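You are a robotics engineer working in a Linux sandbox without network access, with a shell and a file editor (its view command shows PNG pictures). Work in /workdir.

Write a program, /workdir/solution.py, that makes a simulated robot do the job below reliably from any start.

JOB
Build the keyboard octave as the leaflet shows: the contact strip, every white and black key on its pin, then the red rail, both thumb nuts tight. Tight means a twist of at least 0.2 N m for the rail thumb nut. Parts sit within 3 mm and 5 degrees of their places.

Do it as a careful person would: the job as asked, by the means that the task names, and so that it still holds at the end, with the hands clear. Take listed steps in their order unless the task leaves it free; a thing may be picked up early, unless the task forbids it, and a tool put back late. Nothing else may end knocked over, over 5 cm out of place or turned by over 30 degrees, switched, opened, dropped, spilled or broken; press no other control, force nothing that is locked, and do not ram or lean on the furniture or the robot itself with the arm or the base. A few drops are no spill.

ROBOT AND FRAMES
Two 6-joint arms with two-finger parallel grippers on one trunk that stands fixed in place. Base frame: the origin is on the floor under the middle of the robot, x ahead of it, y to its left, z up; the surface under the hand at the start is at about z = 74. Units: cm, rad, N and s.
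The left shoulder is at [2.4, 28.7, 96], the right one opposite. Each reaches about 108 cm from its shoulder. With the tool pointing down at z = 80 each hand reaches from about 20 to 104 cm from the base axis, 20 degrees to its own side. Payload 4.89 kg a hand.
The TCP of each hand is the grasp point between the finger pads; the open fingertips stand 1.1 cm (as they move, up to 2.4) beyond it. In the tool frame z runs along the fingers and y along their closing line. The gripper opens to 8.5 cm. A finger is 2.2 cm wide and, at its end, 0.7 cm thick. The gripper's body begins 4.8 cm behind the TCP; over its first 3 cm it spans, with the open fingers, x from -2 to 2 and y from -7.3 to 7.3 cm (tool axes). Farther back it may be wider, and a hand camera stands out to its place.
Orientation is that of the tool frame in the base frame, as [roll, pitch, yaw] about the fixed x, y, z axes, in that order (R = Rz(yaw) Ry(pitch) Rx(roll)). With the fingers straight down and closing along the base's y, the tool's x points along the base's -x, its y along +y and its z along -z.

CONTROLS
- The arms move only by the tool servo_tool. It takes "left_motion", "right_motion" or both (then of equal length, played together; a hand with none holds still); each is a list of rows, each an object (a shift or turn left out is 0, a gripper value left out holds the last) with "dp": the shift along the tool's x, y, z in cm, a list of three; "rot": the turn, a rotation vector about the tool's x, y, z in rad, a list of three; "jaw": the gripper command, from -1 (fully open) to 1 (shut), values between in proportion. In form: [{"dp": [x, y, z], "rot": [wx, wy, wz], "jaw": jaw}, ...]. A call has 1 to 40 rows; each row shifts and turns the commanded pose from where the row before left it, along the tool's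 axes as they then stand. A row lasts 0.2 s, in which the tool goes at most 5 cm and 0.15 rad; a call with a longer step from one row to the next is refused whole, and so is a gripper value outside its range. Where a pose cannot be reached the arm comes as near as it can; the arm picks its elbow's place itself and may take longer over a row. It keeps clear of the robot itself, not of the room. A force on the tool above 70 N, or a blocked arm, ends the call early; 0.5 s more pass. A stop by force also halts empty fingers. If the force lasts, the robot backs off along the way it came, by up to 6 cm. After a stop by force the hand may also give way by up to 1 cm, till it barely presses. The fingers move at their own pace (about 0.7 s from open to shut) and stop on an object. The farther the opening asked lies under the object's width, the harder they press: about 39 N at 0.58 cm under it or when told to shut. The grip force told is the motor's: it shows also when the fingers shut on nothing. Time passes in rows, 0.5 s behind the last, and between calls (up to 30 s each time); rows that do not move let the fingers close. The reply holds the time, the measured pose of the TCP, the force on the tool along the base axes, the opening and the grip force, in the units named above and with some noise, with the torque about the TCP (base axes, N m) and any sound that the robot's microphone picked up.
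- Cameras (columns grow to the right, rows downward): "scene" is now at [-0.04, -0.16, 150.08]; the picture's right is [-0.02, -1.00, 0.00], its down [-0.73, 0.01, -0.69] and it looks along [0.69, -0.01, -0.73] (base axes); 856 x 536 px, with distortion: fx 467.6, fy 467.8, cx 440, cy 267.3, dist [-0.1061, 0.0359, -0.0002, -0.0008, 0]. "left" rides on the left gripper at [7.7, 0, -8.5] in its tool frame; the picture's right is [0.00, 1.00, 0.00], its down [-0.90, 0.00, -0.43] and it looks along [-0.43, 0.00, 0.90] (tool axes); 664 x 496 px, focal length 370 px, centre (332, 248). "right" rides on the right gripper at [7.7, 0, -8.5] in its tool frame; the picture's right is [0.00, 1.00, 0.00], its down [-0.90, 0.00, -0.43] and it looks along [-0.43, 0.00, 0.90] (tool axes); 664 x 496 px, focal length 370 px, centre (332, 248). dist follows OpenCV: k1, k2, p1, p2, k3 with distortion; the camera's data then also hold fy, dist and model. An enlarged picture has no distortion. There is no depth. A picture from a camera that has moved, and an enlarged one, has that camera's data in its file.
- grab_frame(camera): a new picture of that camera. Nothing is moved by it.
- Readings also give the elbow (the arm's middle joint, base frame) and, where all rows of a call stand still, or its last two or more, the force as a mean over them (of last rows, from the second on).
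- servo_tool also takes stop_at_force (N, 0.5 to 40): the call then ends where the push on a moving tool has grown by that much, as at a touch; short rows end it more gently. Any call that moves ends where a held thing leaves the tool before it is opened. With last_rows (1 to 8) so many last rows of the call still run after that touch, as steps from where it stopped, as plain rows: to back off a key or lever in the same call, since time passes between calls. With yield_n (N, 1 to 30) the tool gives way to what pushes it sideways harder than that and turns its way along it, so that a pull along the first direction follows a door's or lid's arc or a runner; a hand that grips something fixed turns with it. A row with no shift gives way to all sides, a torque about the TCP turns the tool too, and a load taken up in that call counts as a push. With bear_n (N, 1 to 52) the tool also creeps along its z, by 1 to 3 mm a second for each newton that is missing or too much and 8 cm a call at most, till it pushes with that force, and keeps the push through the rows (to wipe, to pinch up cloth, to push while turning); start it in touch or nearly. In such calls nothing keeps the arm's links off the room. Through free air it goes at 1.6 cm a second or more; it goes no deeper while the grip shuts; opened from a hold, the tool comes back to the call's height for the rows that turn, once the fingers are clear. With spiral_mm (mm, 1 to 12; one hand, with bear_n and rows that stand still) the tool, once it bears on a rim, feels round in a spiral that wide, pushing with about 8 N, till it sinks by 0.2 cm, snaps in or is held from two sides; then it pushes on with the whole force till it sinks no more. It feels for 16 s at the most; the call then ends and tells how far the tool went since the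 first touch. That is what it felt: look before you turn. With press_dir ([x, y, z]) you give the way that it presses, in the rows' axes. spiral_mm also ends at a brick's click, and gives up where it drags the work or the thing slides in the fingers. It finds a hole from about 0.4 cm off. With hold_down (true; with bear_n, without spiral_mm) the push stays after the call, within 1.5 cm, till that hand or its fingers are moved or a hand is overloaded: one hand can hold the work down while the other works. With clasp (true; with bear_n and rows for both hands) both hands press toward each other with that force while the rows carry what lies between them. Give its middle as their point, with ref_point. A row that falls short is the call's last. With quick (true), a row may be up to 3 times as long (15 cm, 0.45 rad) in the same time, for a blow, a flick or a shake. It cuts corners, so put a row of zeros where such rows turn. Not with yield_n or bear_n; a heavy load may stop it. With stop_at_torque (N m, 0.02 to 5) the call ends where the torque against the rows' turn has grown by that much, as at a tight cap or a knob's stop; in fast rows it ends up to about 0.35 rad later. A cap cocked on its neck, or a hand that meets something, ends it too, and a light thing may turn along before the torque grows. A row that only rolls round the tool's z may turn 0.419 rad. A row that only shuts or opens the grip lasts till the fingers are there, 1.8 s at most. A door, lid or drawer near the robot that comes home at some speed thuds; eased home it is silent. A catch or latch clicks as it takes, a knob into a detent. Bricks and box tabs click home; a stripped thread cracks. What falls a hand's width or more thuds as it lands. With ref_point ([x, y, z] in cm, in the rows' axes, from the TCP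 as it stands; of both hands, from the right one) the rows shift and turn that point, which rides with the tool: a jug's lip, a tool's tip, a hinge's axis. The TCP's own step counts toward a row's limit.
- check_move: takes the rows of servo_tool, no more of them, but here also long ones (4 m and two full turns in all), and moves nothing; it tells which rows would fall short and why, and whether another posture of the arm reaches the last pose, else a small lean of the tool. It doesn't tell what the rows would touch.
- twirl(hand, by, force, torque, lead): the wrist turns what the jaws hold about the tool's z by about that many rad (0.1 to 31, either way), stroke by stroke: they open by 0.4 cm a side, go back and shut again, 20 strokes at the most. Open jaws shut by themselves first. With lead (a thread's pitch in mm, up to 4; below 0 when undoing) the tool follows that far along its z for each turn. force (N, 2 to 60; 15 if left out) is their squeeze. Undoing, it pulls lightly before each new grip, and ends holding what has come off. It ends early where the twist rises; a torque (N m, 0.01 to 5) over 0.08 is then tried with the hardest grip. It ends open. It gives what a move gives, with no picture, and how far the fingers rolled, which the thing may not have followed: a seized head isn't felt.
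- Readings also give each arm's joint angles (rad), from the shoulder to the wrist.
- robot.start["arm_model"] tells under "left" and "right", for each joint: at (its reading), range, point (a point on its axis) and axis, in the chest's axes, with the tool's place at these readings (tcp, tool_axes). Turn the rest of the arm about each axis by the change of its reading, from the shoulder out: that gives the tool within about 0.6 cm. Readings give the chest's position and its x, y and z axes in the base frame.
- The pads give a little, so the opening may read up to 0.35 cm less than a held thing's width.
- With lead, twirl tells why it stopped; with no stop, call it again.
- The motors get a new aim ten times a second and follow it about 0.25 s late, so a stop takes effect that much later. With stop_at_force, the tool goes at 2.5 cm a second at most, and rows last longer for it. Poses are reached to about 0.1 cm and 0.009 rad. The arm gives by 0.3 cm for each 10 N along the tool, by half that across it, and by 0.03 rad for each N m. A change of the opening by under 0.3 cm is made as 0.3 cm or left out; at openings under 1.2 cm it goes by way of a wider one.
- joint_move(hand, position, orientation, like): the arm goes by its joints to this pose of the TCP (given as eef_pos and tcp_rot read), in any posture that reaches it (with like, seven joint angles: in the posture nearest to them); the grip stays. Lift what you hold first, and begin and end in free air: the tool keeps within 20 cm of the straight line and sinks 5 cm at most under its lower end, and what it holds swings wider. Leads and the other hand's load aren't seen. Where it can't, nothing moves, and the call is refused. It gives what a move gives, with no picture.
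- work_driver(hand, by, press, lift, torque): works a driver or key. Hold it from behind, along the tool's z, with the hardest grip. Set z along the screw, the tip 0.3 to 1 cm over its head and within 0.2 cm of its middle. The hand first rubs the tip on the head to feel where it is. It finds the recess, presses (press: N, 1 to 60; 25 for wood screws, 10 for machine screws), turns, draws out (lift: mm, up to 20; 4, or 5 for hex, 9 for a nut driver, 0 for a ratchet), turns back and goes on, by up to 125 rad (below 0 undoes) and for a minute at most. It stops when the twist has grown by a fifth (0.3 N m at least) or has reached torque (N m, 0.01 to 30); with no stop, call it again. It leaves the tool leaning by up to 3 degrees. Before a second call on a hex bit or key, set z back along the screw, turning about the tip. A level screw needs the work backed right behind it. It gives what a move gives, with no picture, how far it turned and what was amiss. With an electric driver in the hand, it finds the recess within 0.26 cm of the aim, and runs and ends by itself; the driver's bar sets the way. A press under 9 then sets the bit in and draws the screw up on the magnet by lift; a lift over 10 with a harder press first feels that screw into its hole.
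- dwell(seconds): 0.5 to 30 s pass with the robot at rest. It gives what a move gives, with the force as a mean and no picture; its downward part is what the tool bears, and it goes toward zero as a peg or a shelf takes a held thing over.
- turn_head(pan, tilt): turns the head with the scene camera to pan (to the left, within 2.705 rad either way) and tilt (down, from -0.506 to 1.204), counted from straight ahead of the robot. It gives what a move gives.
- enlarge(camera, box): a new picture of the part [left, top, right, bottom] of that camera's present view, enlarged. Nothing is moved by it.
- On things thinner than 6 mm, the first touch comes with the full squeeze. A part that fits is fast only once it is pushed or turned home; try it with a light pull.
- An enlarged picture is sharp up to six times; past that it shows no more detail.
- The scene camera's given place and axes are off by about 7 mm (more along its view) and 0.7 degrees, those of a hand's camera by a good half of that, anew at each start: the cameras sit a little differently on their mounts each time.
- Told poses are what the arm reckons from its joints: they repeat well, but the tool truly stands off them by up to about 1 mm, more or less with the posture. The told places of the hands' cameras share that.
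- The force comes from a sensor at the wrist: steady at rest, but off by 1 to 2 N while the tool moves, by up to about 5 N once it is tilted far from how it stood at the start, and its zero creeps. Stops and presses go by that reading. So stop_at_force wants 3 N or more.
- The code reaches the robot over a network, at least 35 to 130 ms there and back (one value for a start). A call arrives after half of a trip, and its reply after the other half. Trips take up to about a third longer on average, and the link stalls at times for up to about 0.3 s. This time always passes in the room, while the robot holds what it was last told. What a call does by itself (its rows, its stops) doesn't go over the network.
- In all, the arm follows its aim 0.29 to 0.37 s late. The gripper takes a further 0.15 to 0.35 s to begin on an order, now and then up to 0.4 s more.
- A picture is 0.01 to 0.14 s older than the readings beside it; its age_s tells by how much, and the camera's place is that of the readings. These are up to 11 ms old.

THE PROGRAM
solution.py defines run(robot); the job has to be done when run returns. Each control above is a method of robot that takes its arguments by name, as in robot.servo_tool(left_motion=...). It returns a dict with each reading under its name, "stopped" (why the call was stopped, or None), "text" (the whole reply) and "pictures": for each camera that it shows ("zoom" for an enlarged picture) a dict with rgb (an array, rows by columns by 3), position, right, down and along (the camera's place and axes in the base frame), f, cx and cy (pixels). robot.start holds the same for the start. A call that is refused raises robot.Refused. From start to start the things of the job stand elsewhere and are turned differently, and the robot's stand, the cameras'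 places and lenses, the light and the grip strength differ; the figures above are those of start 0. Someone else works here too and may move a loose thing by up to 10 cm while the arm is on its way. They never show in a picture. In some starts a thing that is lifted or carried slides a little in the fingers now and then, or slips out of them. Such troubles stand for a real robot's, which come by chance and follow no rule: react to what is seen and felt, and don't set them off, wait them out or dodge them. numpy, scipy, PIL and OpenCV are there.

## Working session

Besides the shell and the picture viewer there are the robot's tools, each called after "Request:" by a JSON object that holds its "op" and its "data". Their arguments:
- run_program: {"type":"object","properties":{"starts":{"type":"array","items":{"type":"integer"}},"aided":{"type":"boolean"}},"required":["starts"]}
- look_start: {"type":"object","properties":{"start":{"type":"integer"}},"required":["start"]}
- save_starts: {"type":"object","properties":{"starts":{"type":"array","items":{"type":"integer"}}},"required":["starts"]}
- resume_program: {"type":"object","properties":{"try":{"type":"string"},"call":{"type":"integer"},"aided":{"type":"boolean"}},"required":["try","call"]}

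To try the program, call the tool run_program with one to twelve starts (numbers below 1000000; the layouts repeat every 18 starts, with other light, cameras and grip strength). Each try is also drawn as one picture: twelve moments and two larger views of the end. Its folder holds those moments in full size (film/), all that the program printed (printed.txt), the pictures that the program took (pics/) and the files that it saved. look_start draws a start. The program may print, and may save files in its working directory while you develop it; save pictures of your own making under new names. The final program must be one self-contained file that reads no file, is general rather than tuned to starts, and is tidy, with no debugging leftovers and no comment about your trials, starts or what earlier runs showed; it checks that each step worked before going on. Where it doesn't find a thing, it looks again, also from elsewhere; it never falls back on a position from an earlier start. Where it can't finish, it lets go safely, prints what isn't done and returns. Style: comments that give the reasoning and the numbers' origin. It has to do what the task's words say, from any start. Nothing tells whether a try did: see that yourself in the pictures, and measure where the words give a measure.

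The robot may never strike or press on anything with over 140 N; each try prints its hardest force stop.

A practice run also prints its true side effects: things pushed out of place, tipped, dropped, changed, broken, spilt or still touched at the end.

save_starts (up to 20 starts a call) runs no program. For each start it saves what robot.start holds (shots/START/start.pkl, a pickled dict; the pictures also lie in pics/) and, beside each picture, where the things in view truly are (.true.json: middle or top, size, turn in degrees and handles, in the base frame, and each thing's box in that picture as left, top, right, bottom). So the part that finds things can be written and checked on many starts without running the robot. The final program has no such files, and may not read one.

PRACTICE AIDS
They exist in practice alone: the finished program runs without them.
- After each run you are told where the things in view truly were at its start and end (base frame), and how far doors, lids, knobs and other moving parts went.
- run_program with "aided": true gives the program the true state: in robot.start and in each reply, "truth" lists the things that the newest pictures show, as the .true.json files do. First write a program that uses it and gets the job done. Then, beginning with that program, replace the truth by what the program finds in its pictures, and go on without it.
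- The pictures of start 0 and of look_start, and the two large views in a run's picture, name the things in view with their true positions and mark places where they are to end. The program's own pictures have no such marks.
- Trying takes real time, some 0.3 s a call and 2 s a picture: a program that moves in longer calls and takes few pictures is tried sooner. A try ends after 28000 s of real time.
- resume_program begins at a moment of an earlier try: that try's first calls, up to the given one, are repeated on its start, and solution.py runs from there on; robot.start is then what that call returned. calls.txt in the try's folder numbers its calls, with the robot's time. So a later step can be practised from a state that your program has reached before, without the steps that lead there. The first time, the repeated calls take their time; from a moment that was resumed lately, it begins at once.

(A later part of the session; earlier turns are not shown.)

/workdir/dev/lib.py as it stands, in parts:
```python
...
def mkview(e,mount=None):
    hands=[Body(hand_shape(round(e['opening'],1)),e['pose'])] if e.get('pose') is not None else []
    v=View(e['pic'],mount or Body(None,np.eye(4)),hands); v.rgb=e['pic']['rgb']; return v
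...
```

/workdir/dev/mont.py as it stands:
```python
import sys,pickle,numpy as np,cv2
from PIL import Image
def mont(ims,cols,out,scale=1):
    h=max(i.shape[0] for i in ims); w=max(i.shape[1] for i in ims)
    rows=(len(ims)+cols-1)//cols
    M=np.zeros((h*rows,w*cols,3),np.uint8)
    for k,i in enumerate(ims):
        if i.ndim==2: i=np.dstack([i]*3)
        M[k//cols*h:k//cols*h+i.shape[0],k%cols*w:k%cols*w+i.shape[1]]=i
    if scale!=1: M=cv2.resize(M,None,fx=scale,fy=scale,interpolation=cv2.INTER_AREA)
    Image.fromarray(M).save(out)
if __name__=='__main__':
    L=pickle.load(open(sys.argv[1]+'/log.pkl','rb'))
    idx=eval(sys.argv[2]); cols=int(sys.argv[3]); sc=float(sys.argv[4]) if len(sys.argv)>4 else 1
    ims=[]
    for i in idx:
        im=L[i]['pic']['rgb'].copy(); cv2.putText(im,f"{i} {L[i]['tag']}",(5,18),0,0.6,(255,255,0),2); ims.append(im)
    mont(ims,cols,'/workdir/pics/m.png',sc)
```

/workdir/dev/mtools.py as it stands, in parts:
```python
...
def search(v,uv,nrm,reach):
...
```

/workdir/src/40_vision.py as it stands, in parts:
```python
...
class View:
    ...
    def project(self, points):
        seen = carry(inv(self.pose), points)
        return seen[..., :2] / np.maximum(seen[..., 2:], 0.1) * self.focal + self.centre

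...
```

```bash
cd /workdir; cat src/45_find.py src/50_bench.py
```

```text
@dataclass(eq=False)
class Family:
    """Parts of one colour and size. hue turns red, green and blue into a number
    that ramp spans from the surroundings' value to the parts' own; each probe is
    an (x, y) on a part followed by one beside it."""
    name: str
    shapes: tuple
    hue: callable
    ramp: tuple
    probes: list
    turns: tuple = (np.eye(4),)

    def likeness(self, colours):
        return np.clip((self.hue(*np.moveaxis(colours, -1, 0)) - self.ramp[0]) / np.diff(self.ramp)[0], 0, 1)


def bar_probes(stations, beside, end):
    return ([(x, 0, x, side * beside) for x in stations for side in (-1, 1)]
            + [(side * (end - 0.8), 0, side * (end + 1.8), 0) for side in (-1, 1, -1, 1)])


# A key may point either way and lie on any of its four long faces.
KEY_TURNS = tuple(rot_z(yaw) @ rot_x(roll * np.pi / 2) for yaw in (0, np.pi) for roll in range(4))
# Counted from the mat, log colours are about: white (1.05, 0.75, 0.5), wood (0.8, 0.4, 0.05),
# black (-0.7, -1, -1.2), green (-0.4, 0, -0.6), red (0.7, -0.7, -1) and brass (0.6, 0, -0.9).
WHITES = Family("white key", (RIGHT_NOTCHED, TWICE_NOTCHED, LEFT_NOTCHED),
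                lambda r, g, b: np.minimum(b - 1.5 * np.maximum(r - b - 0.55, 0), r - 0.3), (0.05, 0.3),
                bar_probes(range(-6, 7, 2), 2.6, 7.5), KEY_TURNS)
BLACKS = Family("black key", (BLACK_KEY,), lambda r, g, b: -np.maximum(r - 0.2, b + 0.3), (0.1, 0.5),
                bar_probes(range(-4, 5, 2), 2.6, 5.05), KEY_TURNS)
STRIPS = Family("contact strip", (STRIP,), lambda r, g, b: g - 0.6 * r - 0.4 * b, (0.05, 0.2),
                [(side * 8.8, y, side * x, 4 * y) for side in (-1, 1) for x in (8.8, 11) for y in (-0.5, 0.5)])
RAILS = Family("rail", (RAIL,), lambda r, g, b: r - g, (0.45, 0.7), bar_probes(range(-8, 9, 4), 2.3, 11))
NUTS = Family("thumb nut", (NUT,), lambda r, g, b: np.minimum(g - b, r - g + 0.3), (0.45, 0.7),
              [(0.7 * x, 0.7 * y, 2.4 * x, 2.4 * y) for x, y, _ in circle(0, 0, 0, 1, 8)])
# The chassis shows by its two dark bars and its row of guides on the bright plate.
BARS = Family("chassis", (CHASSIS,), lambda r, g, b: -r, (-0.6, 0.1),
              [(x, y, beside, y) for x, beside in ((6, 3), (-2.2, 0.5), (-5.6, 0.5)) for y in (-7, -2.35, 2.35, 7)]
              + [(-2.2, 7.5 * side, -2.2, 9.8 * side) for side in (-1, 1, -1, 1)])

CELL = 0.25     # of the maps that pictures are turned into


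def map_points(area, height, cell=CELL):
    """Points of a level grid over area = (x from, x to, y from, y to)."""
    x, y = np.meshgrid(np.arange(*area[:2], cell), np.arange(*area[2:], cell))
    return np.dstack([x, y, np.full(x.shape, height)])


def proposals(view, family, area, height, others=(), least=0.45):
    """Level poses at which the family's probes answer well, the best first."""
    points, coarse = map_points(area, height), map_points(area, height, 4 * CELL)
    size = points.shape[1::-1]
    seen = view.sees(coarse.reshape(-1, 3), others).reshape(coarse.shape[:2])
    seen = cv2.resize(seen.astype(np.float32), size) > 0.5
    hue = cv2.GaussianBlur(family.likeness(view.colours(view.project(points))), (0, 0), 0.8)
    margin = int(14 / CELL)
    hue = np.pad(np.where(seen, hue, 0.3), margin, constant_values=0.3)    # hidden: no verdict
    probes = np.reshape(family.probes, (-1, 2, 2))
    best, best_yaw = np.zeros(seen.shape, np.float32), np.zeros(seen.shape)
    for yaw in [0] if family is NUTS else np.radians(np.arange(0, 360 if family is BARS else 180, 4)):
        cells = np.rint(probes @ rot_z(yaw)[:2, :2].T / CELL).astype(int) + margin
        answer = 0
        for pair in cells:
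            on, beside = (hue[j:j + size[1], i:i + size[0]] for i, j in pair)
            answer = answer + on - beside
        answer = cv2.blur(answer / len(cells), (3, 3)) * seen
        best_yaw[answer > best] = yaw
        best = np.maximum(best, answer)
    found = []
    while best.max() > least and len(found) < 14:
        # A sure answer is a plateau; take its middle.
        _, patches = cv2.connectedComponents((best > best.max() - 0.02).astype(np.uint8))
        patch = patches == patches.flat[best.argmax()]
        cell = np.argwhere(patch)[norm(points[patch] - points[patch].mean(0), axis=1).argmin()]
        found.append(rigid(points[tuple(cell)], (0, 0, best_yaw[tuple(cell)])))
        local = abs(carry(inv(found[-1]), points))
        best[patch | ((local[..., 0] < family.shapes[0].radius + 1) & (local[..., 1] < 1.8))] = 0
    return found


def evidence(views, body, others=()):
    """How well the pictures bear a body out: a sum over its edges for comparing
    guesses, and the share of its rim that lies on an edge."""
    total, backed, rim = 0.0, 0.0, 0.0
    for line in outlines(views, [body], others):
        offset, weight = line.offsets(1.5)
        clear = np.minimum(line.contrast[:, 2:-2].max(1) / STRONG, 1) * (weight > 0) * np.exp(-(offset / 1.5) ** 2)
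        # Rims and holes have to show; a crease between two faces may be too faint.
        total += line.length @ np.where(line.is_rim | line.is_mark, clear - 0.3, 0.5 * clear - 0.05)
        backed += (line.length * line.is_rim) @ (clear > 0.25)
        rim += line.length @ line.is_rim
    return total, backed / max(rim, 30)


def find_mat(view, area, height):
    """The middle of the blue mat, which parts may cut into several patches."""
    points = map_points(area, height)
    blue = (abs(np.diff(view.colours(view.project(points)))) < 0.13).all(-1).astype(np.uint8)
    patches = cv2.findContours(cv2.erode(blue, np.ones((5, 5))), cv2.RETR_EXTERNAL, cv2.CHAIN_APPROX_NONE)[0]
    patches = [patch for patch in patches if cv2.contourArea(patch) * CELL ** 2 > 150]
    if not patches:
        raise Trouble("the mat is not in view")
    return np.array(cv2.minAreaRect(np.vstack(patches))[0]) * CELL + area[::2]


def calibrate(views, chassis):
    """Find a hand camera's mount and the chassis together, from several views."""
    mount, corners = views[0].mount, CHASSIS.solids[0]
    apparent = []
    for view in views:
        guess = Body(CHASSIS, chassis.pose)
        snap([view], guess, level_motions(guess.pose, 1.2, 1.2, 0.04, (13, 13, 7)))
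        fit([view], {guess: [1, 1, 1, 0.02, 0.02, 0.05]}, reaches=(8, 6, 4, 3, 2, 2))
        apparent.append(carry(inv(view.pose) @ guess.pose, corners))
    slack = {chassis: np.array([1, 1, 0.1, 0.0003, 0.0003, 0.05]), mount: np.array([0.4] * 3 + [0.007] * 3)}

    def misses(change):
        seen = [carry(inv(view.told @ shifted(mount.pose, change[6:])) @ shifted(chassis.pose, change[:6]), corners)
                for view in views]
        return np.r_[np.ravel(np.subtract(seen, apparent)) / 0.15, change / np.concatenate(list(slack.values()))]

    for body, change in zip(slack, np.split(least_squares(misses, np.zeros(12)).x, 2)):
        body.pose = shifted(body.pose, change)
    fit(views, slack, reaches=(3, 2, 2, 2))
    if evidence(views, chassis)[1] < 0.75:
        raise Trouble("a hand camera's views of the chassis do not agree")


# ----------------------------------------------------------------------------
# The bench: what lies where, and where each part belongs.
# ----------------------------------------------------------------------------

TABLE_Z = 74.0                  # as stated for the surface under the hands
BOARD_THICKNESS = 1.05
MAT = Shape([box((-16.6, 16.6), (-38.6, 38.6), (-0.05, 0))], spacing=1.0)
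BOARD = Shape([box((-17, 17), (-39, 39), (-BOARD_THICKNESS, 0))], spacing=1.0)
TABLE = Shape([box((-60, 60), (-90, 90), (-20, -BOARD_THICKNESS))], spacing=200)
# The leaflet and a shirt stand from 11 cm behind the board on, up to 28 cm high.
BACKDROP = Shape([box((28, 60), (-60, 25), (-BOARD_THICKNESS, 28))], spacing=200)


@dataclass(eq=False)
class Seat:
    """A part's place in the chassis' frame. entry is how far above it the part
    clears its pins, drop how much of that it may slide down by itself."""
    name: str
    family: Family
    shape: Shape
    pose: np.ndarray
    entry: float
    drop: float


def key_seat(name, family, shape, pin, hole):
    return Seat(name, family, shape, rigid((PIN_X - hole, pin * PIN_PITCH, 1.0)), 1.8, 1.0)


# The leaflet's order. As on any keyboard C and F are notched on the right, E and B on the left.
SEATS = ([Seat("contact strip", STRIPS, STRIP, rigid((1.69, 0, 0), (0, 0, np.pi / 2)), 1.55, 0.7)]
         + [key_seat("white key " + note, WHITES, WHITES.shapes[kind], 6 - 2 * i, 6.5)
            for i, (note, kind) in enumerate(zip("CDEFGAB", (0, 1, 2, 0, 1, 1, 2)))]
         + [key_seat(f"black key {note} sharp", BLACKS, BLACK_KEY, pin, 4.06)
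            for note, pin in zip("CDFGA", (5, 3, -1, -3, -5))]
         + [Seat("rail", RAILS, RAIL, rigid((POST[0], 0, 2.85), (0, 0, np.pi / 2)), 2.25, 1.0)]
         + [Seat(side + " thumb nut", NUTS, NUT, rigid((POST[0], sign * POST[1], 3.75)), 1.35, 0.0)
            for side, sign in (("left", 1), ("right", -1))])
STEPS = (STRIPS, WHITES, BLACKS, RAILS, NUTS)


@dataclass(eq=False)
class Part(Body):
    family: Family
    merit: float = 0.0

    @property
    def level(self):
        """The part's middle and heading, as a level pose."""
        return rigid(self.middle, (0, 0, heading(self.pose)))


def looseness(pose, shift, rise, turn, tilt):
    """Uncertainties along and about the level and the vertical, in a pose's own axes."""
    upright = abs(pose[2, :3]) > 0.7
    return np.r_[np.where(upright, rise, shift), np.where(upright, turn, tilt)]


class Bench:
    def __init__(self, chassis, mat):
        self.chassis, self.mat = chassis, mat
        self.board, self.table, self.backdrop = (Body(shape, mat.pose) for shape in (BOARD, TABLE, BACKDROP))
        self.loose, self.seated = [], {}

    def open_seats(self, family):
        return [seat for seat in SEATS if seat.family is family and seat not in self.seated]

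    def missing(self, family):
        return len(self.open_seats(family)) - sum(part.family is family for part in self.loose)

    def things(self, without=None):
        return [body for body in (self.board, self.chassis, *self.seated.values(), *self.loose) if body is not without]

    def obstacles(self, without=None):
        return [self.table, self.backdrop, *self.things(without)]

    def area(self):
        """Where parts may lie: the board, and the table within 14 cm of it up to the backdrop."""
        x, y = self.mat.pose[:2, 3]
        return x - 31, x + 27, y - 53, y + 53

    def floor(self, points):
        on_board = (abs(carry(inv(self.board.pose), points))[:, :2] < BOARD.corners.max(0)[:2]).all(1)
        return self.board.pose[2, 3] - BOARD_THICKNESS * ~on_board

    def laid(self, shape, level, turn):
        """The shape lying at a level pose, with one end up on the board if it reaches there."""
        back, middle, ahead = self.floor(carry(level, np.outer((-0.9, 0, 0.9), (shape.radius, 0, 0))))
        if middle >= max(back, ahead):
            back = ahead = middle
        slope = rot_y((back - ahead) / (1.5 * shape.radius))
        centred = turn @ rigid(-shape.middle)
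        lift = (back + ahead) / 2 - level[2, 3] - carry(centred, shape.corners)[:, 2].min()
        return raised(level, lift) @ slope @ centred

    def settle(self, views, part, others, along=1.5):
        """Fit a lying part and rate it. One view hardly tells height and tilt, so there they are held."""
        snap(views, part, level_motions(part.pose, along, 0.6, 0.07), others)
        give = 0.5 if len(views) > 1 else 0.03
        fit(views, {part: looseness(part.pose, 1, give, 0.1, give / 3)}, others)
        part.merit, backed = evidence(views, part, others)
        return backed

    def identify(self, views, family, level, without=None):
        """The kind and pose that best explain the views near a level pose, or None."""
        others = [body for body in self.things(without) if body.gap(Body(family.shapes[0], level)) < 4]
        shapes = [shape for shape in family.shapes if any(s.shape is shape for s in self.open_seats(family))]
        guesses = [Part(shape, self.laid(shape, level, turn), family) for shape in shapes for turn in family.turns]
        if family in (STRIPS, RAILS):       # these may lie on a pair of sticks as thick as the board
            guesses += [Part(guess.shape, raised(guess.pose, BOARD_THICKNESS), family) for guess in guesses]
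        backed = {guess: self.settle(views, guess, others) for guess in guesses}
        self.last = sorted(guesses, key=lambda guess: -guess.merit)
        best = max(guesses, key=lambda guess: guess.merit)
        best.backed = backed[best]
        return best if backed[best] > 0.55 else None
```

```bash
cd /workdir; cat dev/lib.py dev/data.py dev/t_id.py dev/t_cal.py; cat solution.py | tail -120
```

```text
import sys,glob,time
sys.path.insert(0,'/workdir/dev')
for f in sorted(glob.glob('/workdir/src/[1-9]*.py')): exec(compile(open(f).read(),f,'exec'))
from data import *
from mont import mont
np.set_printoptions(precision=3,suppress=True,linewidth=150)
def mkview(e,mount=None):
    hands=[Body(hand_shape(round(e['opening'],1)),e['pose'])] if e.get('pose') is not None else []
    v=View(e['pic'],mount or Body(None,np.eye(4)),hands); v.rgb=e['pic']['rgb']; return v
def draw(v,bodies,scale=1.0,others=(),crop=None,hand=False,text=None):
    rgb=getattr(v,'rgb',None)
    if rgb is None: rgb=np.clip(np.exp(v.image)-25,0,255)
    im=cv2.resize((255*(rgb/255.)**.75).astype(np.uint8),None,fx=scale,fy=scale,interpolation=cv2.INTER_CUBIC)
    def dots(uv,col):
        for u in uv:
            if abs(u).max()<5000: cv2.circle(im,tuple((((u+.5)*scale-.5)*16).astype(int)),13,col,-1,cv2.LINE_AA,4)
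    for l in outlines([v],bodies,others):
        off,w=l.offsets(2); ok=(w>0)&(abs(off)<1.2)
        dots(l.pixels[ok],(0,255,0)); dots(l.pixels[~ok],(255,0,0))
    if hand:
        for h in v.hands: dots(v.project(carry(h.pose,h.shape.points)),(255,255,0))
    if crop is not None:
        c=((v.project(bodies[0].middle)+.5)*scale).astype(int); im=np.pad(im,((crop,crop),(crop,crop),(0,0)))
        c=np.clip(c,0,np.array(im.shape[1::-1])-2*crop); im=im[c[1]:c[1]+2*crop,c[0]:c[0]+2*crop].copy()
    if text: cv2.putText(im,text,(4,16),0,.5,(255,255,0),1,cv2.LINE_AA)
    return im
def chassis_true(L):
    t=[t for t in L[0]['truth'] if 'strip' in t['name']][0]['centre']
    return np.array([t[0]-4,t[1]-25.5,75.65])
import pickle,glob,re,numpy as np
def logs():
    out={}
    for p in sorted(glob.glob('/workdir/runs/00[89]_start*/log.pkl')):
        out[int(re.search(r'start(\d+)',p).group(1))]=p
    return out
def load(s): return pickle.load(open(logs()[s],'rb'))
exec(open('/workdir/dev/lib.py').read())
cal=pickle.load(open('/workdir/dev/cal.pkl','rb'))
FAM={'white':WHITES,'black':BLACKS,'strip':STRIPS,'nut':NUTS,'hinge':RAILS}
NM={RIGHT_NOTCHED:'right',TWICE_NOTCHED:'twice',LEFT_NOTCHED:'left',BLACK_KEY:'loose',STRIP:'contact',NUT:'rail',RAIL:'red'}
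def desc(p):
    return '%s h%.0f roll%.0f pitch%.0f m%.0f'%(NM[p.shape],np.degrees(heading(p.pose)),np.degrees(np.arctan2(p.pose[2,1],p.pose[2,2])),np.degrees(np.arcsin(p.pose[2,0])),p.merit)
ims=[]; nv=int(sys.argv[1]); poses={}
for s in (logs() if len(sys.argv)<3 else eval(sys.argv[2])):
    L=load(s); ch=Body(CHASSIS,cal[s,'right'][1]); B=Bench(ch,Body(MAT,rigid(chassis_true(L)+[-2,0,-.6])))
    V={i:mkview(e,Body(None,cal[s,e['hand']][0])) for i,e in enumerate(L) if i>4}
    for i,e in enumerate(L):
        if not e['tag'].startswith('look'): continue
        v=V[i]; aim=carry(v.told,[0,-24*np.sin(.14),24*np.cos(.14)])
        t=min([t for t in e['truth'] if t['name']==e['tag'][5:]],key=lambda t:norm(t['centre']-aim),default=None)
        if t is None or norm(t['centre']-aim)>3: continue
        fam=[f for k,f in FAM.items() if k in t['name']][0]; c=np.array(t['centre']); t0=time.time()
        P=proposals(v,fam,(c[0]-14,c[0]+14,c[1]-14,c[1]+14),76)
        if not P: print(s,i,'NO PROPOSAL'); continue
        lv=min(P,key=lambda p:norm(p[:2,3]-c[:2])); views=[v]
        if nv>1:
            ends=carry(lv,[(-fam.shapes[0].radius,0,0),(0,0,0),(fam.shapes[0].radius,0,0)])
            cand=[w for j,w in V.items() if j!=i and L[j]['hand']==e['hand'] and w.sees(ends).all() and norm(w.pose[:3,3]-v.pose[:3,3])>5]
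            if cand: views.append(min(cand,key=lambda w:norm(w.pose[:3,3]-c)))
        p=B.identify(views,fam,lv); best=B.last[0]
        def same(a,b): return a.shape is b.shape and (abs(difference(a.pose,b.pose)[3:]).max()<.25 or fam in(NUTS,))
        rival=[g for g in B.last if not same(g,best)]
        err=best.middle-c; dy=np.degrees(wrap(heading(best.pose)-np.radians(t['yaw']+90)))
        bad=p is None or NM[best.shape]!=t['name'].split()[0] or abs(err).max()>.35 or (fam in(WHITES,BLACKS) and abs(dy)>3) or (rival and rival[0].merit>.93*best.merit) or best.pose[2,2]<.9
        poses.setdefault(s,[]).append((NM[best.shape],best.pose))
        if bad:
            print(s,i,len(views),t['name'][:11],'tilt',t['tilt'],'|',desc(best),'b%.2f'%best.backed,err.round(2),'dy%.0f'%dy,'|',desc(rival[0]) if rival else '')
            ims.append(draw(v,[best],1.3,[ch,B.board],crop=165,text=f'{s} {i}'))
print(len(ims),sum(map(len,poses.values())),time.time()-t0)
if ims: mont(ims[:24],6,'/workdir/pics/m.png')
exec(open('/workdir/dev/lib.py').read())
out={}
for s in logs():
    L=load(s); C=chassis_true(L)
    for h in ('left','right'):
        m=Body(None,np.eye(4)); V=[mkview(e,m) for e in L if e['tag']=='calib' and e['hand']==h]
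        ch=Body(CHASSIS,rigid(C+[.3,-.3,0])); t=time.time()
        calibrate(V,ch)
        r=np.concatenate([l.offsets(2)[0][l.offsets(2)[1]>0] for l in outlines(V,[ch])])
        print(s,h[0],difference(rigid(C),ch.pose)*[1,1,1,57,57,57],difference(np.eye(4),m.pose)*[1,1,1,57,57,57],np.round(evidence(V,ch)[1],2),np.median(abs(r)).round(2),round(time.time()-t,1))
        out[s,h]=(m.pose,ch.pose)
pickle.dump(out,open('/workdir/dev/cal.pkl','wb'))
        wrist = pose[:3, 3] - self.hand_link * pose[:3, 2]
        out = wrist - self.shoulder
        span = max(np.hypot(out[0], out[1]), abs(self.offset) + 1)
        pan = np.arctan2(out[1], out[0]) - np.arcsin(self.offset / span)
        across = np.array([-np.sin(pan), np.cos(pan), 0])
        link = unit(np.cross(pose[:3, 2], across))
        forearm_end = wrist - self.wrist_link * link
        spare = self.stretch - norm(np.cross(forearm_end - self.shoulder, across))
        roll = np.arctan2(link @ pose[:3, 1], -link @ pose[:3, 0])
        return spare, roll, wrist, forearm_end

    def reaches(self, *poses, spare=0.8):
        """The elbow keeps a little bend and the last joint stays 0.15 rad off its stop."""
        return all(s > spare and abs(roll) < 2.9 for s, roll, _, _ in map(self.posture, poses))

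    def radial(self, point):
        """The horizontal direction from the shoulder to a point, as an angle."""
        return np.arctan2(point[1] - self.shoulder[1], point[0] - self.shoulder[0])

    def path(self, start, goal, step, turn):
        """Poses along a straight line. The roll about the tool's z is taken
        the way round that does not run into the last joint's stop."""
        roll = self.posture(goal)[1] - self.posture(start)[1]
        swing = rotvec(goal @ rot_z(-roll) @ inv(start))
        shift = goal[:3, 3] - start[:3, 3]
        angle = norm(swing + roll * unit(start[:3, 2] + goal[:3, 2]))
        count = max(1, int(np.ceil(max(norm(shift) / step, angle / turn))))
        poses = []
        for part in np.arange(1, count + 1) / count:
            pose = rigid(turn=swing * part) @ start @ rot_z(roll * part)
            pose[:3, 3] = start[:3, 3] + shift * part
            poses.append(pose)
        return poses

    def play(self, poses, opening=None, rest=0, **options):
        """Send the poses as rows; True if the last call was stopped early."""
        rows, last = [], self.pose
        for pose in poses:
            change = inv(last) @ pose
            rows.append({"dp": change[:3, 3].tolist(), "rot": rotvec(change).tolist()})
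            last = pose
        rows += [{"dp": [0, 0, 0]} for _ in range(rest)]
        if opening is not None:
            rows[0]["jaw"] = jaw_order(opening)
        for first in range(0, len(rows), 40):
            motion = {self.name + "_motion": rows[first:first + 40]}
            if self.note(self.robot.servo_tool(**motion, **options))["stopped"]:
                return True
        return False

    def move(self, *goals, opening=None, step=4.5, turn=0.14, rest=1):
        """Go through the goals in free air."""
        poses = []
        for goal in goals:
            poses += self.path(poses[-1] if poses else self.pose, goal, step, turn)
        stopped = self.play(poses, opening, rest)
        if stopped or norm(self.pose[:3, 3] - goals[-1][:3, 3]) > 1.0:
            raise Trouble(f"the {self.name} arm did not arrive: {self.reply['stopped']}")

    def feel(self, goal, force, step=0.5):
        """Go toward the goal until something is touched; True if it was."""
        return self.play(self.path(self.pose, goal, step, 0.05), stop_at_force=force)

    def set_jaws(self, opening):
        self.note(self.robot.servo_tool(**{self.name + "_motion": [{"jaw": jaw_order(opening)}]}))

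    def viewpoint(self, target, distance=24.0, yaw=None, aside=0.0, lean=0.0):
        """A tool pose that shows the target 11 degrees above the picture's middle,
        clear of the fingers, and by the angle aside to its right. The tool leans
        outward as far as the reach needs; None if that is not enough."""
        radial = self.radial(target)
        ray = carry(CAMERA, distance * unit(np.array([np.tan(aside), -0.2, 1])))
        for outward in np.arange(lean, 0.8, 0.05):
            pose = rot_z(radial) @ rot_y(-outward) @ rot_z(0 if yaw is None else yaw - radial) @ DOWN
            pose[:3, 3] = target - carry(pose, ray)
            if self.reaches(pose):
                return pose
        return None

START={(81, 14, 4): 19, (81, 14, 5): 19, (81, 14, 6): 19, (81, -1, 14): 66, (81, -1, 15): 66, (81, -1, 16): 66, (81, -1, -2): 79, (81, -1, -1): 79, (81, -1, 0): 79, (86, -1, -10): 32, (86, -1, -9): 32, (86, -1, -8): 32, (81, 4, -35): 47, (81, 4, -34): 47, (81, 4, -33): 47, (81, 4, -24): 75, (81, 4, -23): 75, (81, 4, -22): 75, (81, 4, -42): 75, (81, 4, -41): 75, (81, 4, -40): 75, (81, 9, -6): 51, (81, 9, -5): 51, (81, 9, -4): 51}
import pickle,time
def run(robot):
    log=[]
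    arms={n:Arm(robot,n) for n in ('left','right')}
    def snap(cam,tag,box=None,t=None):
        r=robot.grab_frame(camera=cam) if box is None else robot.enlarge(camera=cam,box=box)
        a=arms.get(cam)
        log.append(dict(tag=tag,hand=cam,pic=r['pictures'][cam if box is None else 'zoom'],pose=a.pose if a else None,opening=a.opening if a else None,truth=r['truth'],t=t))
        return r
    park={n:rigid((46,42*a.side,100))@DOWN for n,a in arms.items()}
    for n,a in arms.items(): a.move(park[n],rest=0)
    robot.turn_head(pan=0,tilt=0.76)
    r=snap('scene','scene'); p=r['pictures']['scene']; truth=r['truth']
    def box(y0,y1):
        P=np.array([(x,y,z) for x in (50,112) for y in (y0,y1) for z in (74,80)])-p['position']
        d=P@p['along'];u=p['cx']+p['f']*(P@p['right'])/d;v=p['cy']+p['f']*(P@p['down'])/d
        return [int(max(0,u.min())),int(max(0,v.min())),int(min(856,u.max())),int(min(536,v.max()))]
    snap('scene','all',box(-58,58))
    for y in (-30,0,30): snap('scene','tile',box(y-28,y+28))
    strip=[t for t in truth if 'strip' in t['name']][0]
    C=np.array(strip['centre'])+[-4,-25.5,0]
    try:
      for n,a in arms.items():
        for yaw,aside,lean in ((0,.35,0),(0,-.35,0),(-a.side*1.1,0,0),(a.side*.5,0,.4)):
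            T=a.viewpoint(C,29,yaw,aside,lean); a.move(T); snap(n,'calib')
        mine=[t for t in truth if (t['centre'][1]>C[1])==(n=='left') and 'keyboard' not in t['name'] and 'shirt' not in t['name']]
        sel=[t for t in mine if 'black' in t['name'] or ('white' in t['name'] and abs(t['centre'][0]-(C[0]-9))>.3)]
        sel+=[t for t in mine if 'white' in t['name'] and abs(t['centre'][0]-(C[0]-9))<.3][:1]
        while sel:
            t=min(sel,key=lambda t:norm(t['centre']-a.pose[:3,3])); sel.remove(t); c=np.array(t['centre'])
            h=np.radians(t['yaw']+90); s=t['size']
            if t['tilt']==90:
                h={19:-103,66:-79,79:71,32:85,47:100,75:-106 if c[1]<-30 else 83,51:-88}[START[round(C[0]),round(C[1]),round(t['centre'][1])]]*np.pi/180
            yaw=a.radial(c)+wrap(2*(h-a.radial(c)))/2
            for aside in (-.42,.42):
                T=a.viewpoint(c,24,yaw,aside)
                if T is not None: a.move(T); snap(n,'pair '+t['name'],t=t)
        a.move(raised(a.pose,2),park[n],rest=0) if n=='left' else None
    except Trouble as e: print(e)
    pickle.dump(log,open('log.pkl','wb'))
```

```bash
cd /workdir; cat dev/mont.py; cat > dev/data.py <<'E'
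import pickle,glob,re,numpy as np
def logs():
    out={}
    for p in sorted(glob.glob('/workdir/runs/00[89]_start*/log.pkl')+glob.glob('/workdir/runs/011_start*/log.pkl')):
        out[int(re.search(r'start(\d+)',p).group(1))]=p
    return out
def load(s): return pickle.load(open(logs()[s],'rb'))
NEW=(91,93,97,102,104,105)
E
cat > dev/t_v.py <<'E'
exec(open('/workdir/dev/lib.py').read())
ims=[]
for s in NEW:
    L=load(s)
    print(s,s%18,[(i,e['hand'][0],e['tag'][5:10],e['t']['tilt']) for i,e in enumerate(L) if e['tag'].startswith('pair')])
    for i,e in enumerate(L):
        if e['tag'].startswith('pair') and e['t']['tilt']>20:
            v=mkview(e); c=v.project(np.array(e['t']['centre'])).astype(int)
            im=np.pad((255*(e['pic']['rgb']/255.)**.75).astype(np.uint8),((160,160),(160,160),(0,0)))[c[1]:c[1]+320,c[0]+60:c[0]+260].copy()
            cv2.putText(im,f'{s} {i}',(4,16),0,.5,(255,255,0),1); ims.append(im)
mont(ims,8,'/workdir/pics/m.png')
E
python dev/t_v.py
```

```text
import sys,pickle,numpy as np,cv2
from PIL import Image
def mont(ims,cols,out,scale=1):
    h=max(i.shape[0] for i in ims); w=max(i.shape[1] for i in ims)
    rows=(len(ims)+cols-1)//cols
    M=np.zeros((h*rows,w*cols,3),np.uint8)
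    for k,i in enumerate(ims):
        if i.ndim==2: i=np.dstack([i]*3)
        M[k//cols*h:k//cols*h+i.shape[0],k%cols*w:k%cols*w+i.shape[1]]=i
    if scale!=1: M=cv2.resize(M,None,fx=scale,fy=scale,interpolation=cv2.INTER_AREA)
    Image.fromarray(M).save(out)
if __name__=='__main__':
    L=pickle.load(open(sys.argv[1]+'/log.pkl','rb'))
    idx=eval(sys.argv[2]); cols=int(sys.argv[3]); sc=float(sys.argv[4]) if len(sys.argv)>4 else 1
    ims=[]
    for i in idx:
        im=L[i]['pic']['rgb'].copy(); cv2.putText(im,f"{i} {L[i]['tag']}",(5,18),0,0.6,(255,255,0),2); ims.append(im)
    mont(ims,cols,'/workdir/pics/m.png',sc)
91 1 [(9, 'l', 'right', 0), (10, 'l', 'right', 0), (15, 'r', 'loose', 0), (16, 'r', 'loose', 0), (17, 'r', 'twice', 0), (18, 'r', 'twice', 0), (19, 'r', 'loose', 0), (20, 'r', 'loose', 0), (21, 'r', 'loose', 13), (22, 'r', 'loose', 13), (23, 'r', 'loose', 0), (24, 'r', 'loose', 0), (25, 'r', 'loose', 0), (26, 'r', 'loose', 0), (27, 'r', 'twice', 90), (28, 'r', 'twice', 90)]
93 3 [(9, 'l', 'left ', 7), (10, 'l', 'left ', 7), (11, 'l', 'right', 0), (12, 'l', 'right', 0), (17, 'r', 'loose', 0), (18, 'r', 'loose', 0), (19, 'r', 'twice', 0), (20, 'r', 'twice', 0), (21, 'r', 'loose', 0), (22, 'r', 'loose', 0), (23, 'r', 'loose', 90), (24, 'r', 'loose', 90), (25, 'r', 'loose', 0), (26, 'r', 'loose', 0), (27, 'r', 'loose', 90), (28, 'r', 'loose', 90)]
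97 7 [(9, 'l', 'left ', 90), (10, 'l', 'left ', 90), (11, 'l', 'right', 0), (12, 'l', 'right', 0), (17, 'r', 'twice', 0), (18, 'r', 'twice', 0), (19, 'r', 'twice', 0), (20, 'r', 'twice', 0), (21, 'r', 'loose', 0), (22, 'r', 'loose', 0), (23, 'r', 'loose', 0), (24, 'r', 'loose', 0), (25, 'r', 'loose', 0), (26, 'r', 'loose', 0), (27, 'r', 'loose', 0), (28, 'r', 'loose', 0), (29, 'r', 'loose', 0), (30, 'r', 'loose', 0)]
102 12 [(9, 'l', 'left ', 90), (10, 'l', 'left ', 90), (11, 'l', 'right', 0), (12, 'l', 'right', 0), (17, 'r', 'twice', 0), (18, 'r', 'twice', 0), (19, 'r', 'twice', 0), (20, 'r', 'twice', 0), (21, 'r', 'loose', 0), (22, 'r', 'loose', 0), (23, 'r', 'loose', 0), (24, 'r', 'loose', 0), (25, 'r', 'loose', 0), (26, 'r', 'loose', 0), (27, 'r', 'loose', 0), (28, 'r', 'loose', 0), (29, 'r', 'loose', 0), (30, 'r', 'loose', 0), (31, 'r', 'left ', 6), (32, 'r', 'left ', 6)]
104 14 [(9, 'l', 'left ', 8), (10, 'l', 'left ', 8), (11, 'l', 'right', 0), (12, 'l', 'right', 0), (17, 'r', 'twice', 0), (18, 'r', 'twice', 0), (19, 'r', 'twice', 0), (20, 'r', 'twice', 0), (21, 'r', 'loose', 0), (22, 'r', 'loose', 0), (23, 'r', 'loose', 9), (24, 'r', 'loose', 9), (25, 'r', 'loose', 0), (26, 'r', 'loose', 0), (27, 'r', 'loose', 0), (28, 'r', 'loose', 0), (29, 'r', 'loose', 90), (30, 'r', 'loose', 90)]
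105 15 [(9, 'l', 'right', 0), (10, 'l', 'right', 0), (11, 'l', 'left ', 30), (12, 'l', 'left ', 30), (17, 'r', 'twice', 7), (18, 'r', 'twice', 7), (19, 'r', 'loose', 0), (20, 'r', 'loose', 0), (21, 'r', 'twice', 0), (22, 'r', 'twice', 0), (23, 'r', 'loose', 0), (24, 'r', 'loose', 0), (25, 'r', 'loose', 0), (26, 'r', 'loose', 0), (27, 'r', 'loose', 90), (28, 'r', 'loose', 90), (29, 'r', 'loose', 0), (30, 'r', 'loose', 0)]
```

View /workdir/pics/m.png

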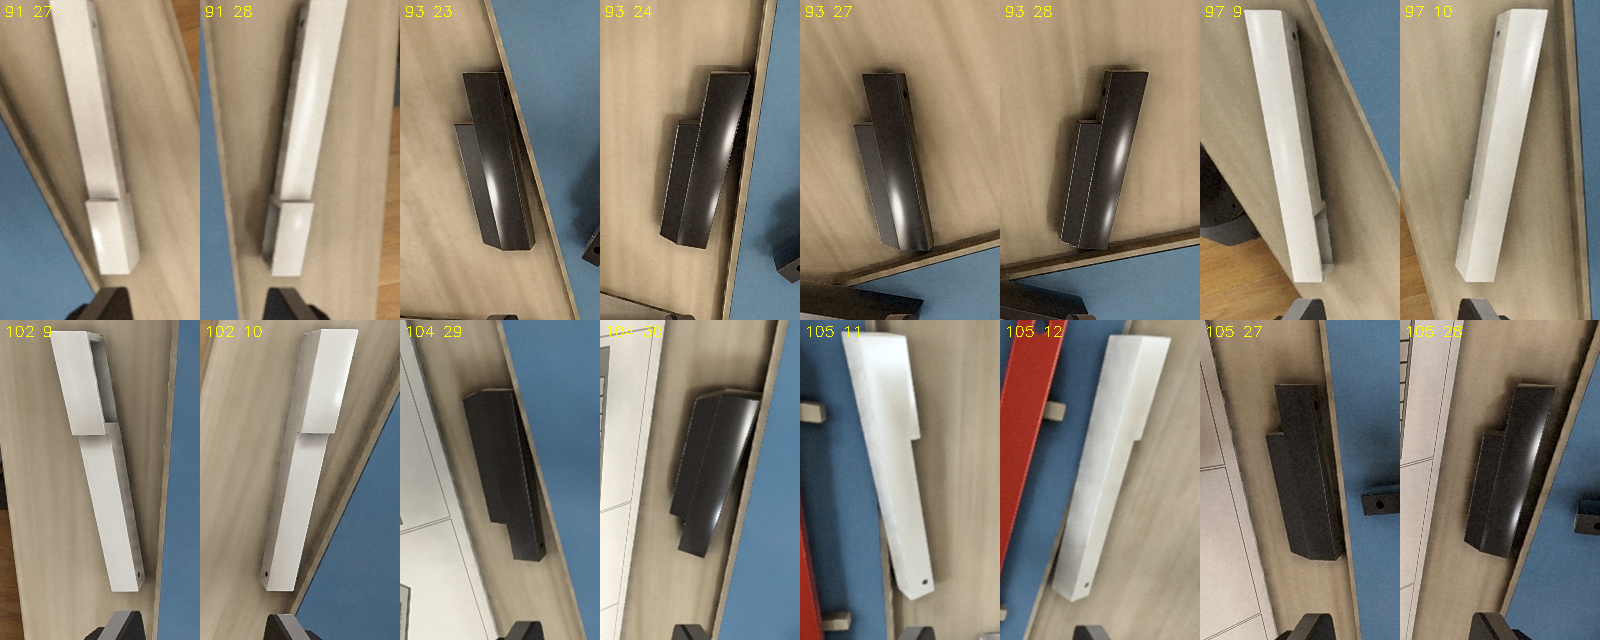

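```bash
cd /workdir; cat > dev/t_v.py <<'E'
exec(open('/workdir/dev/lib.py').read())
ims=[]
for s,i,dy in ((91,27,70),(91,28,70),(97,9,70),(97,10,70),(102,9,-90),(102,10,-90)):
    e=load(s)[i]
    v=mkview(e); c=v.project(np.array(e['t']['centre'])).astype(int)+[0,dy]
    im=e['pic']['rgb'][c[1]-70:c[1]+70,c[0]-45:c[0]+45]
    ims.append(cv2.resize(im,None,fx=3,fy=3,interpolation=cv2.INTER_CUBIC))
mont(ims,6,'/workdir/pics/m.png')
E
python dev/t_v.py
```

```text
(no output)
```

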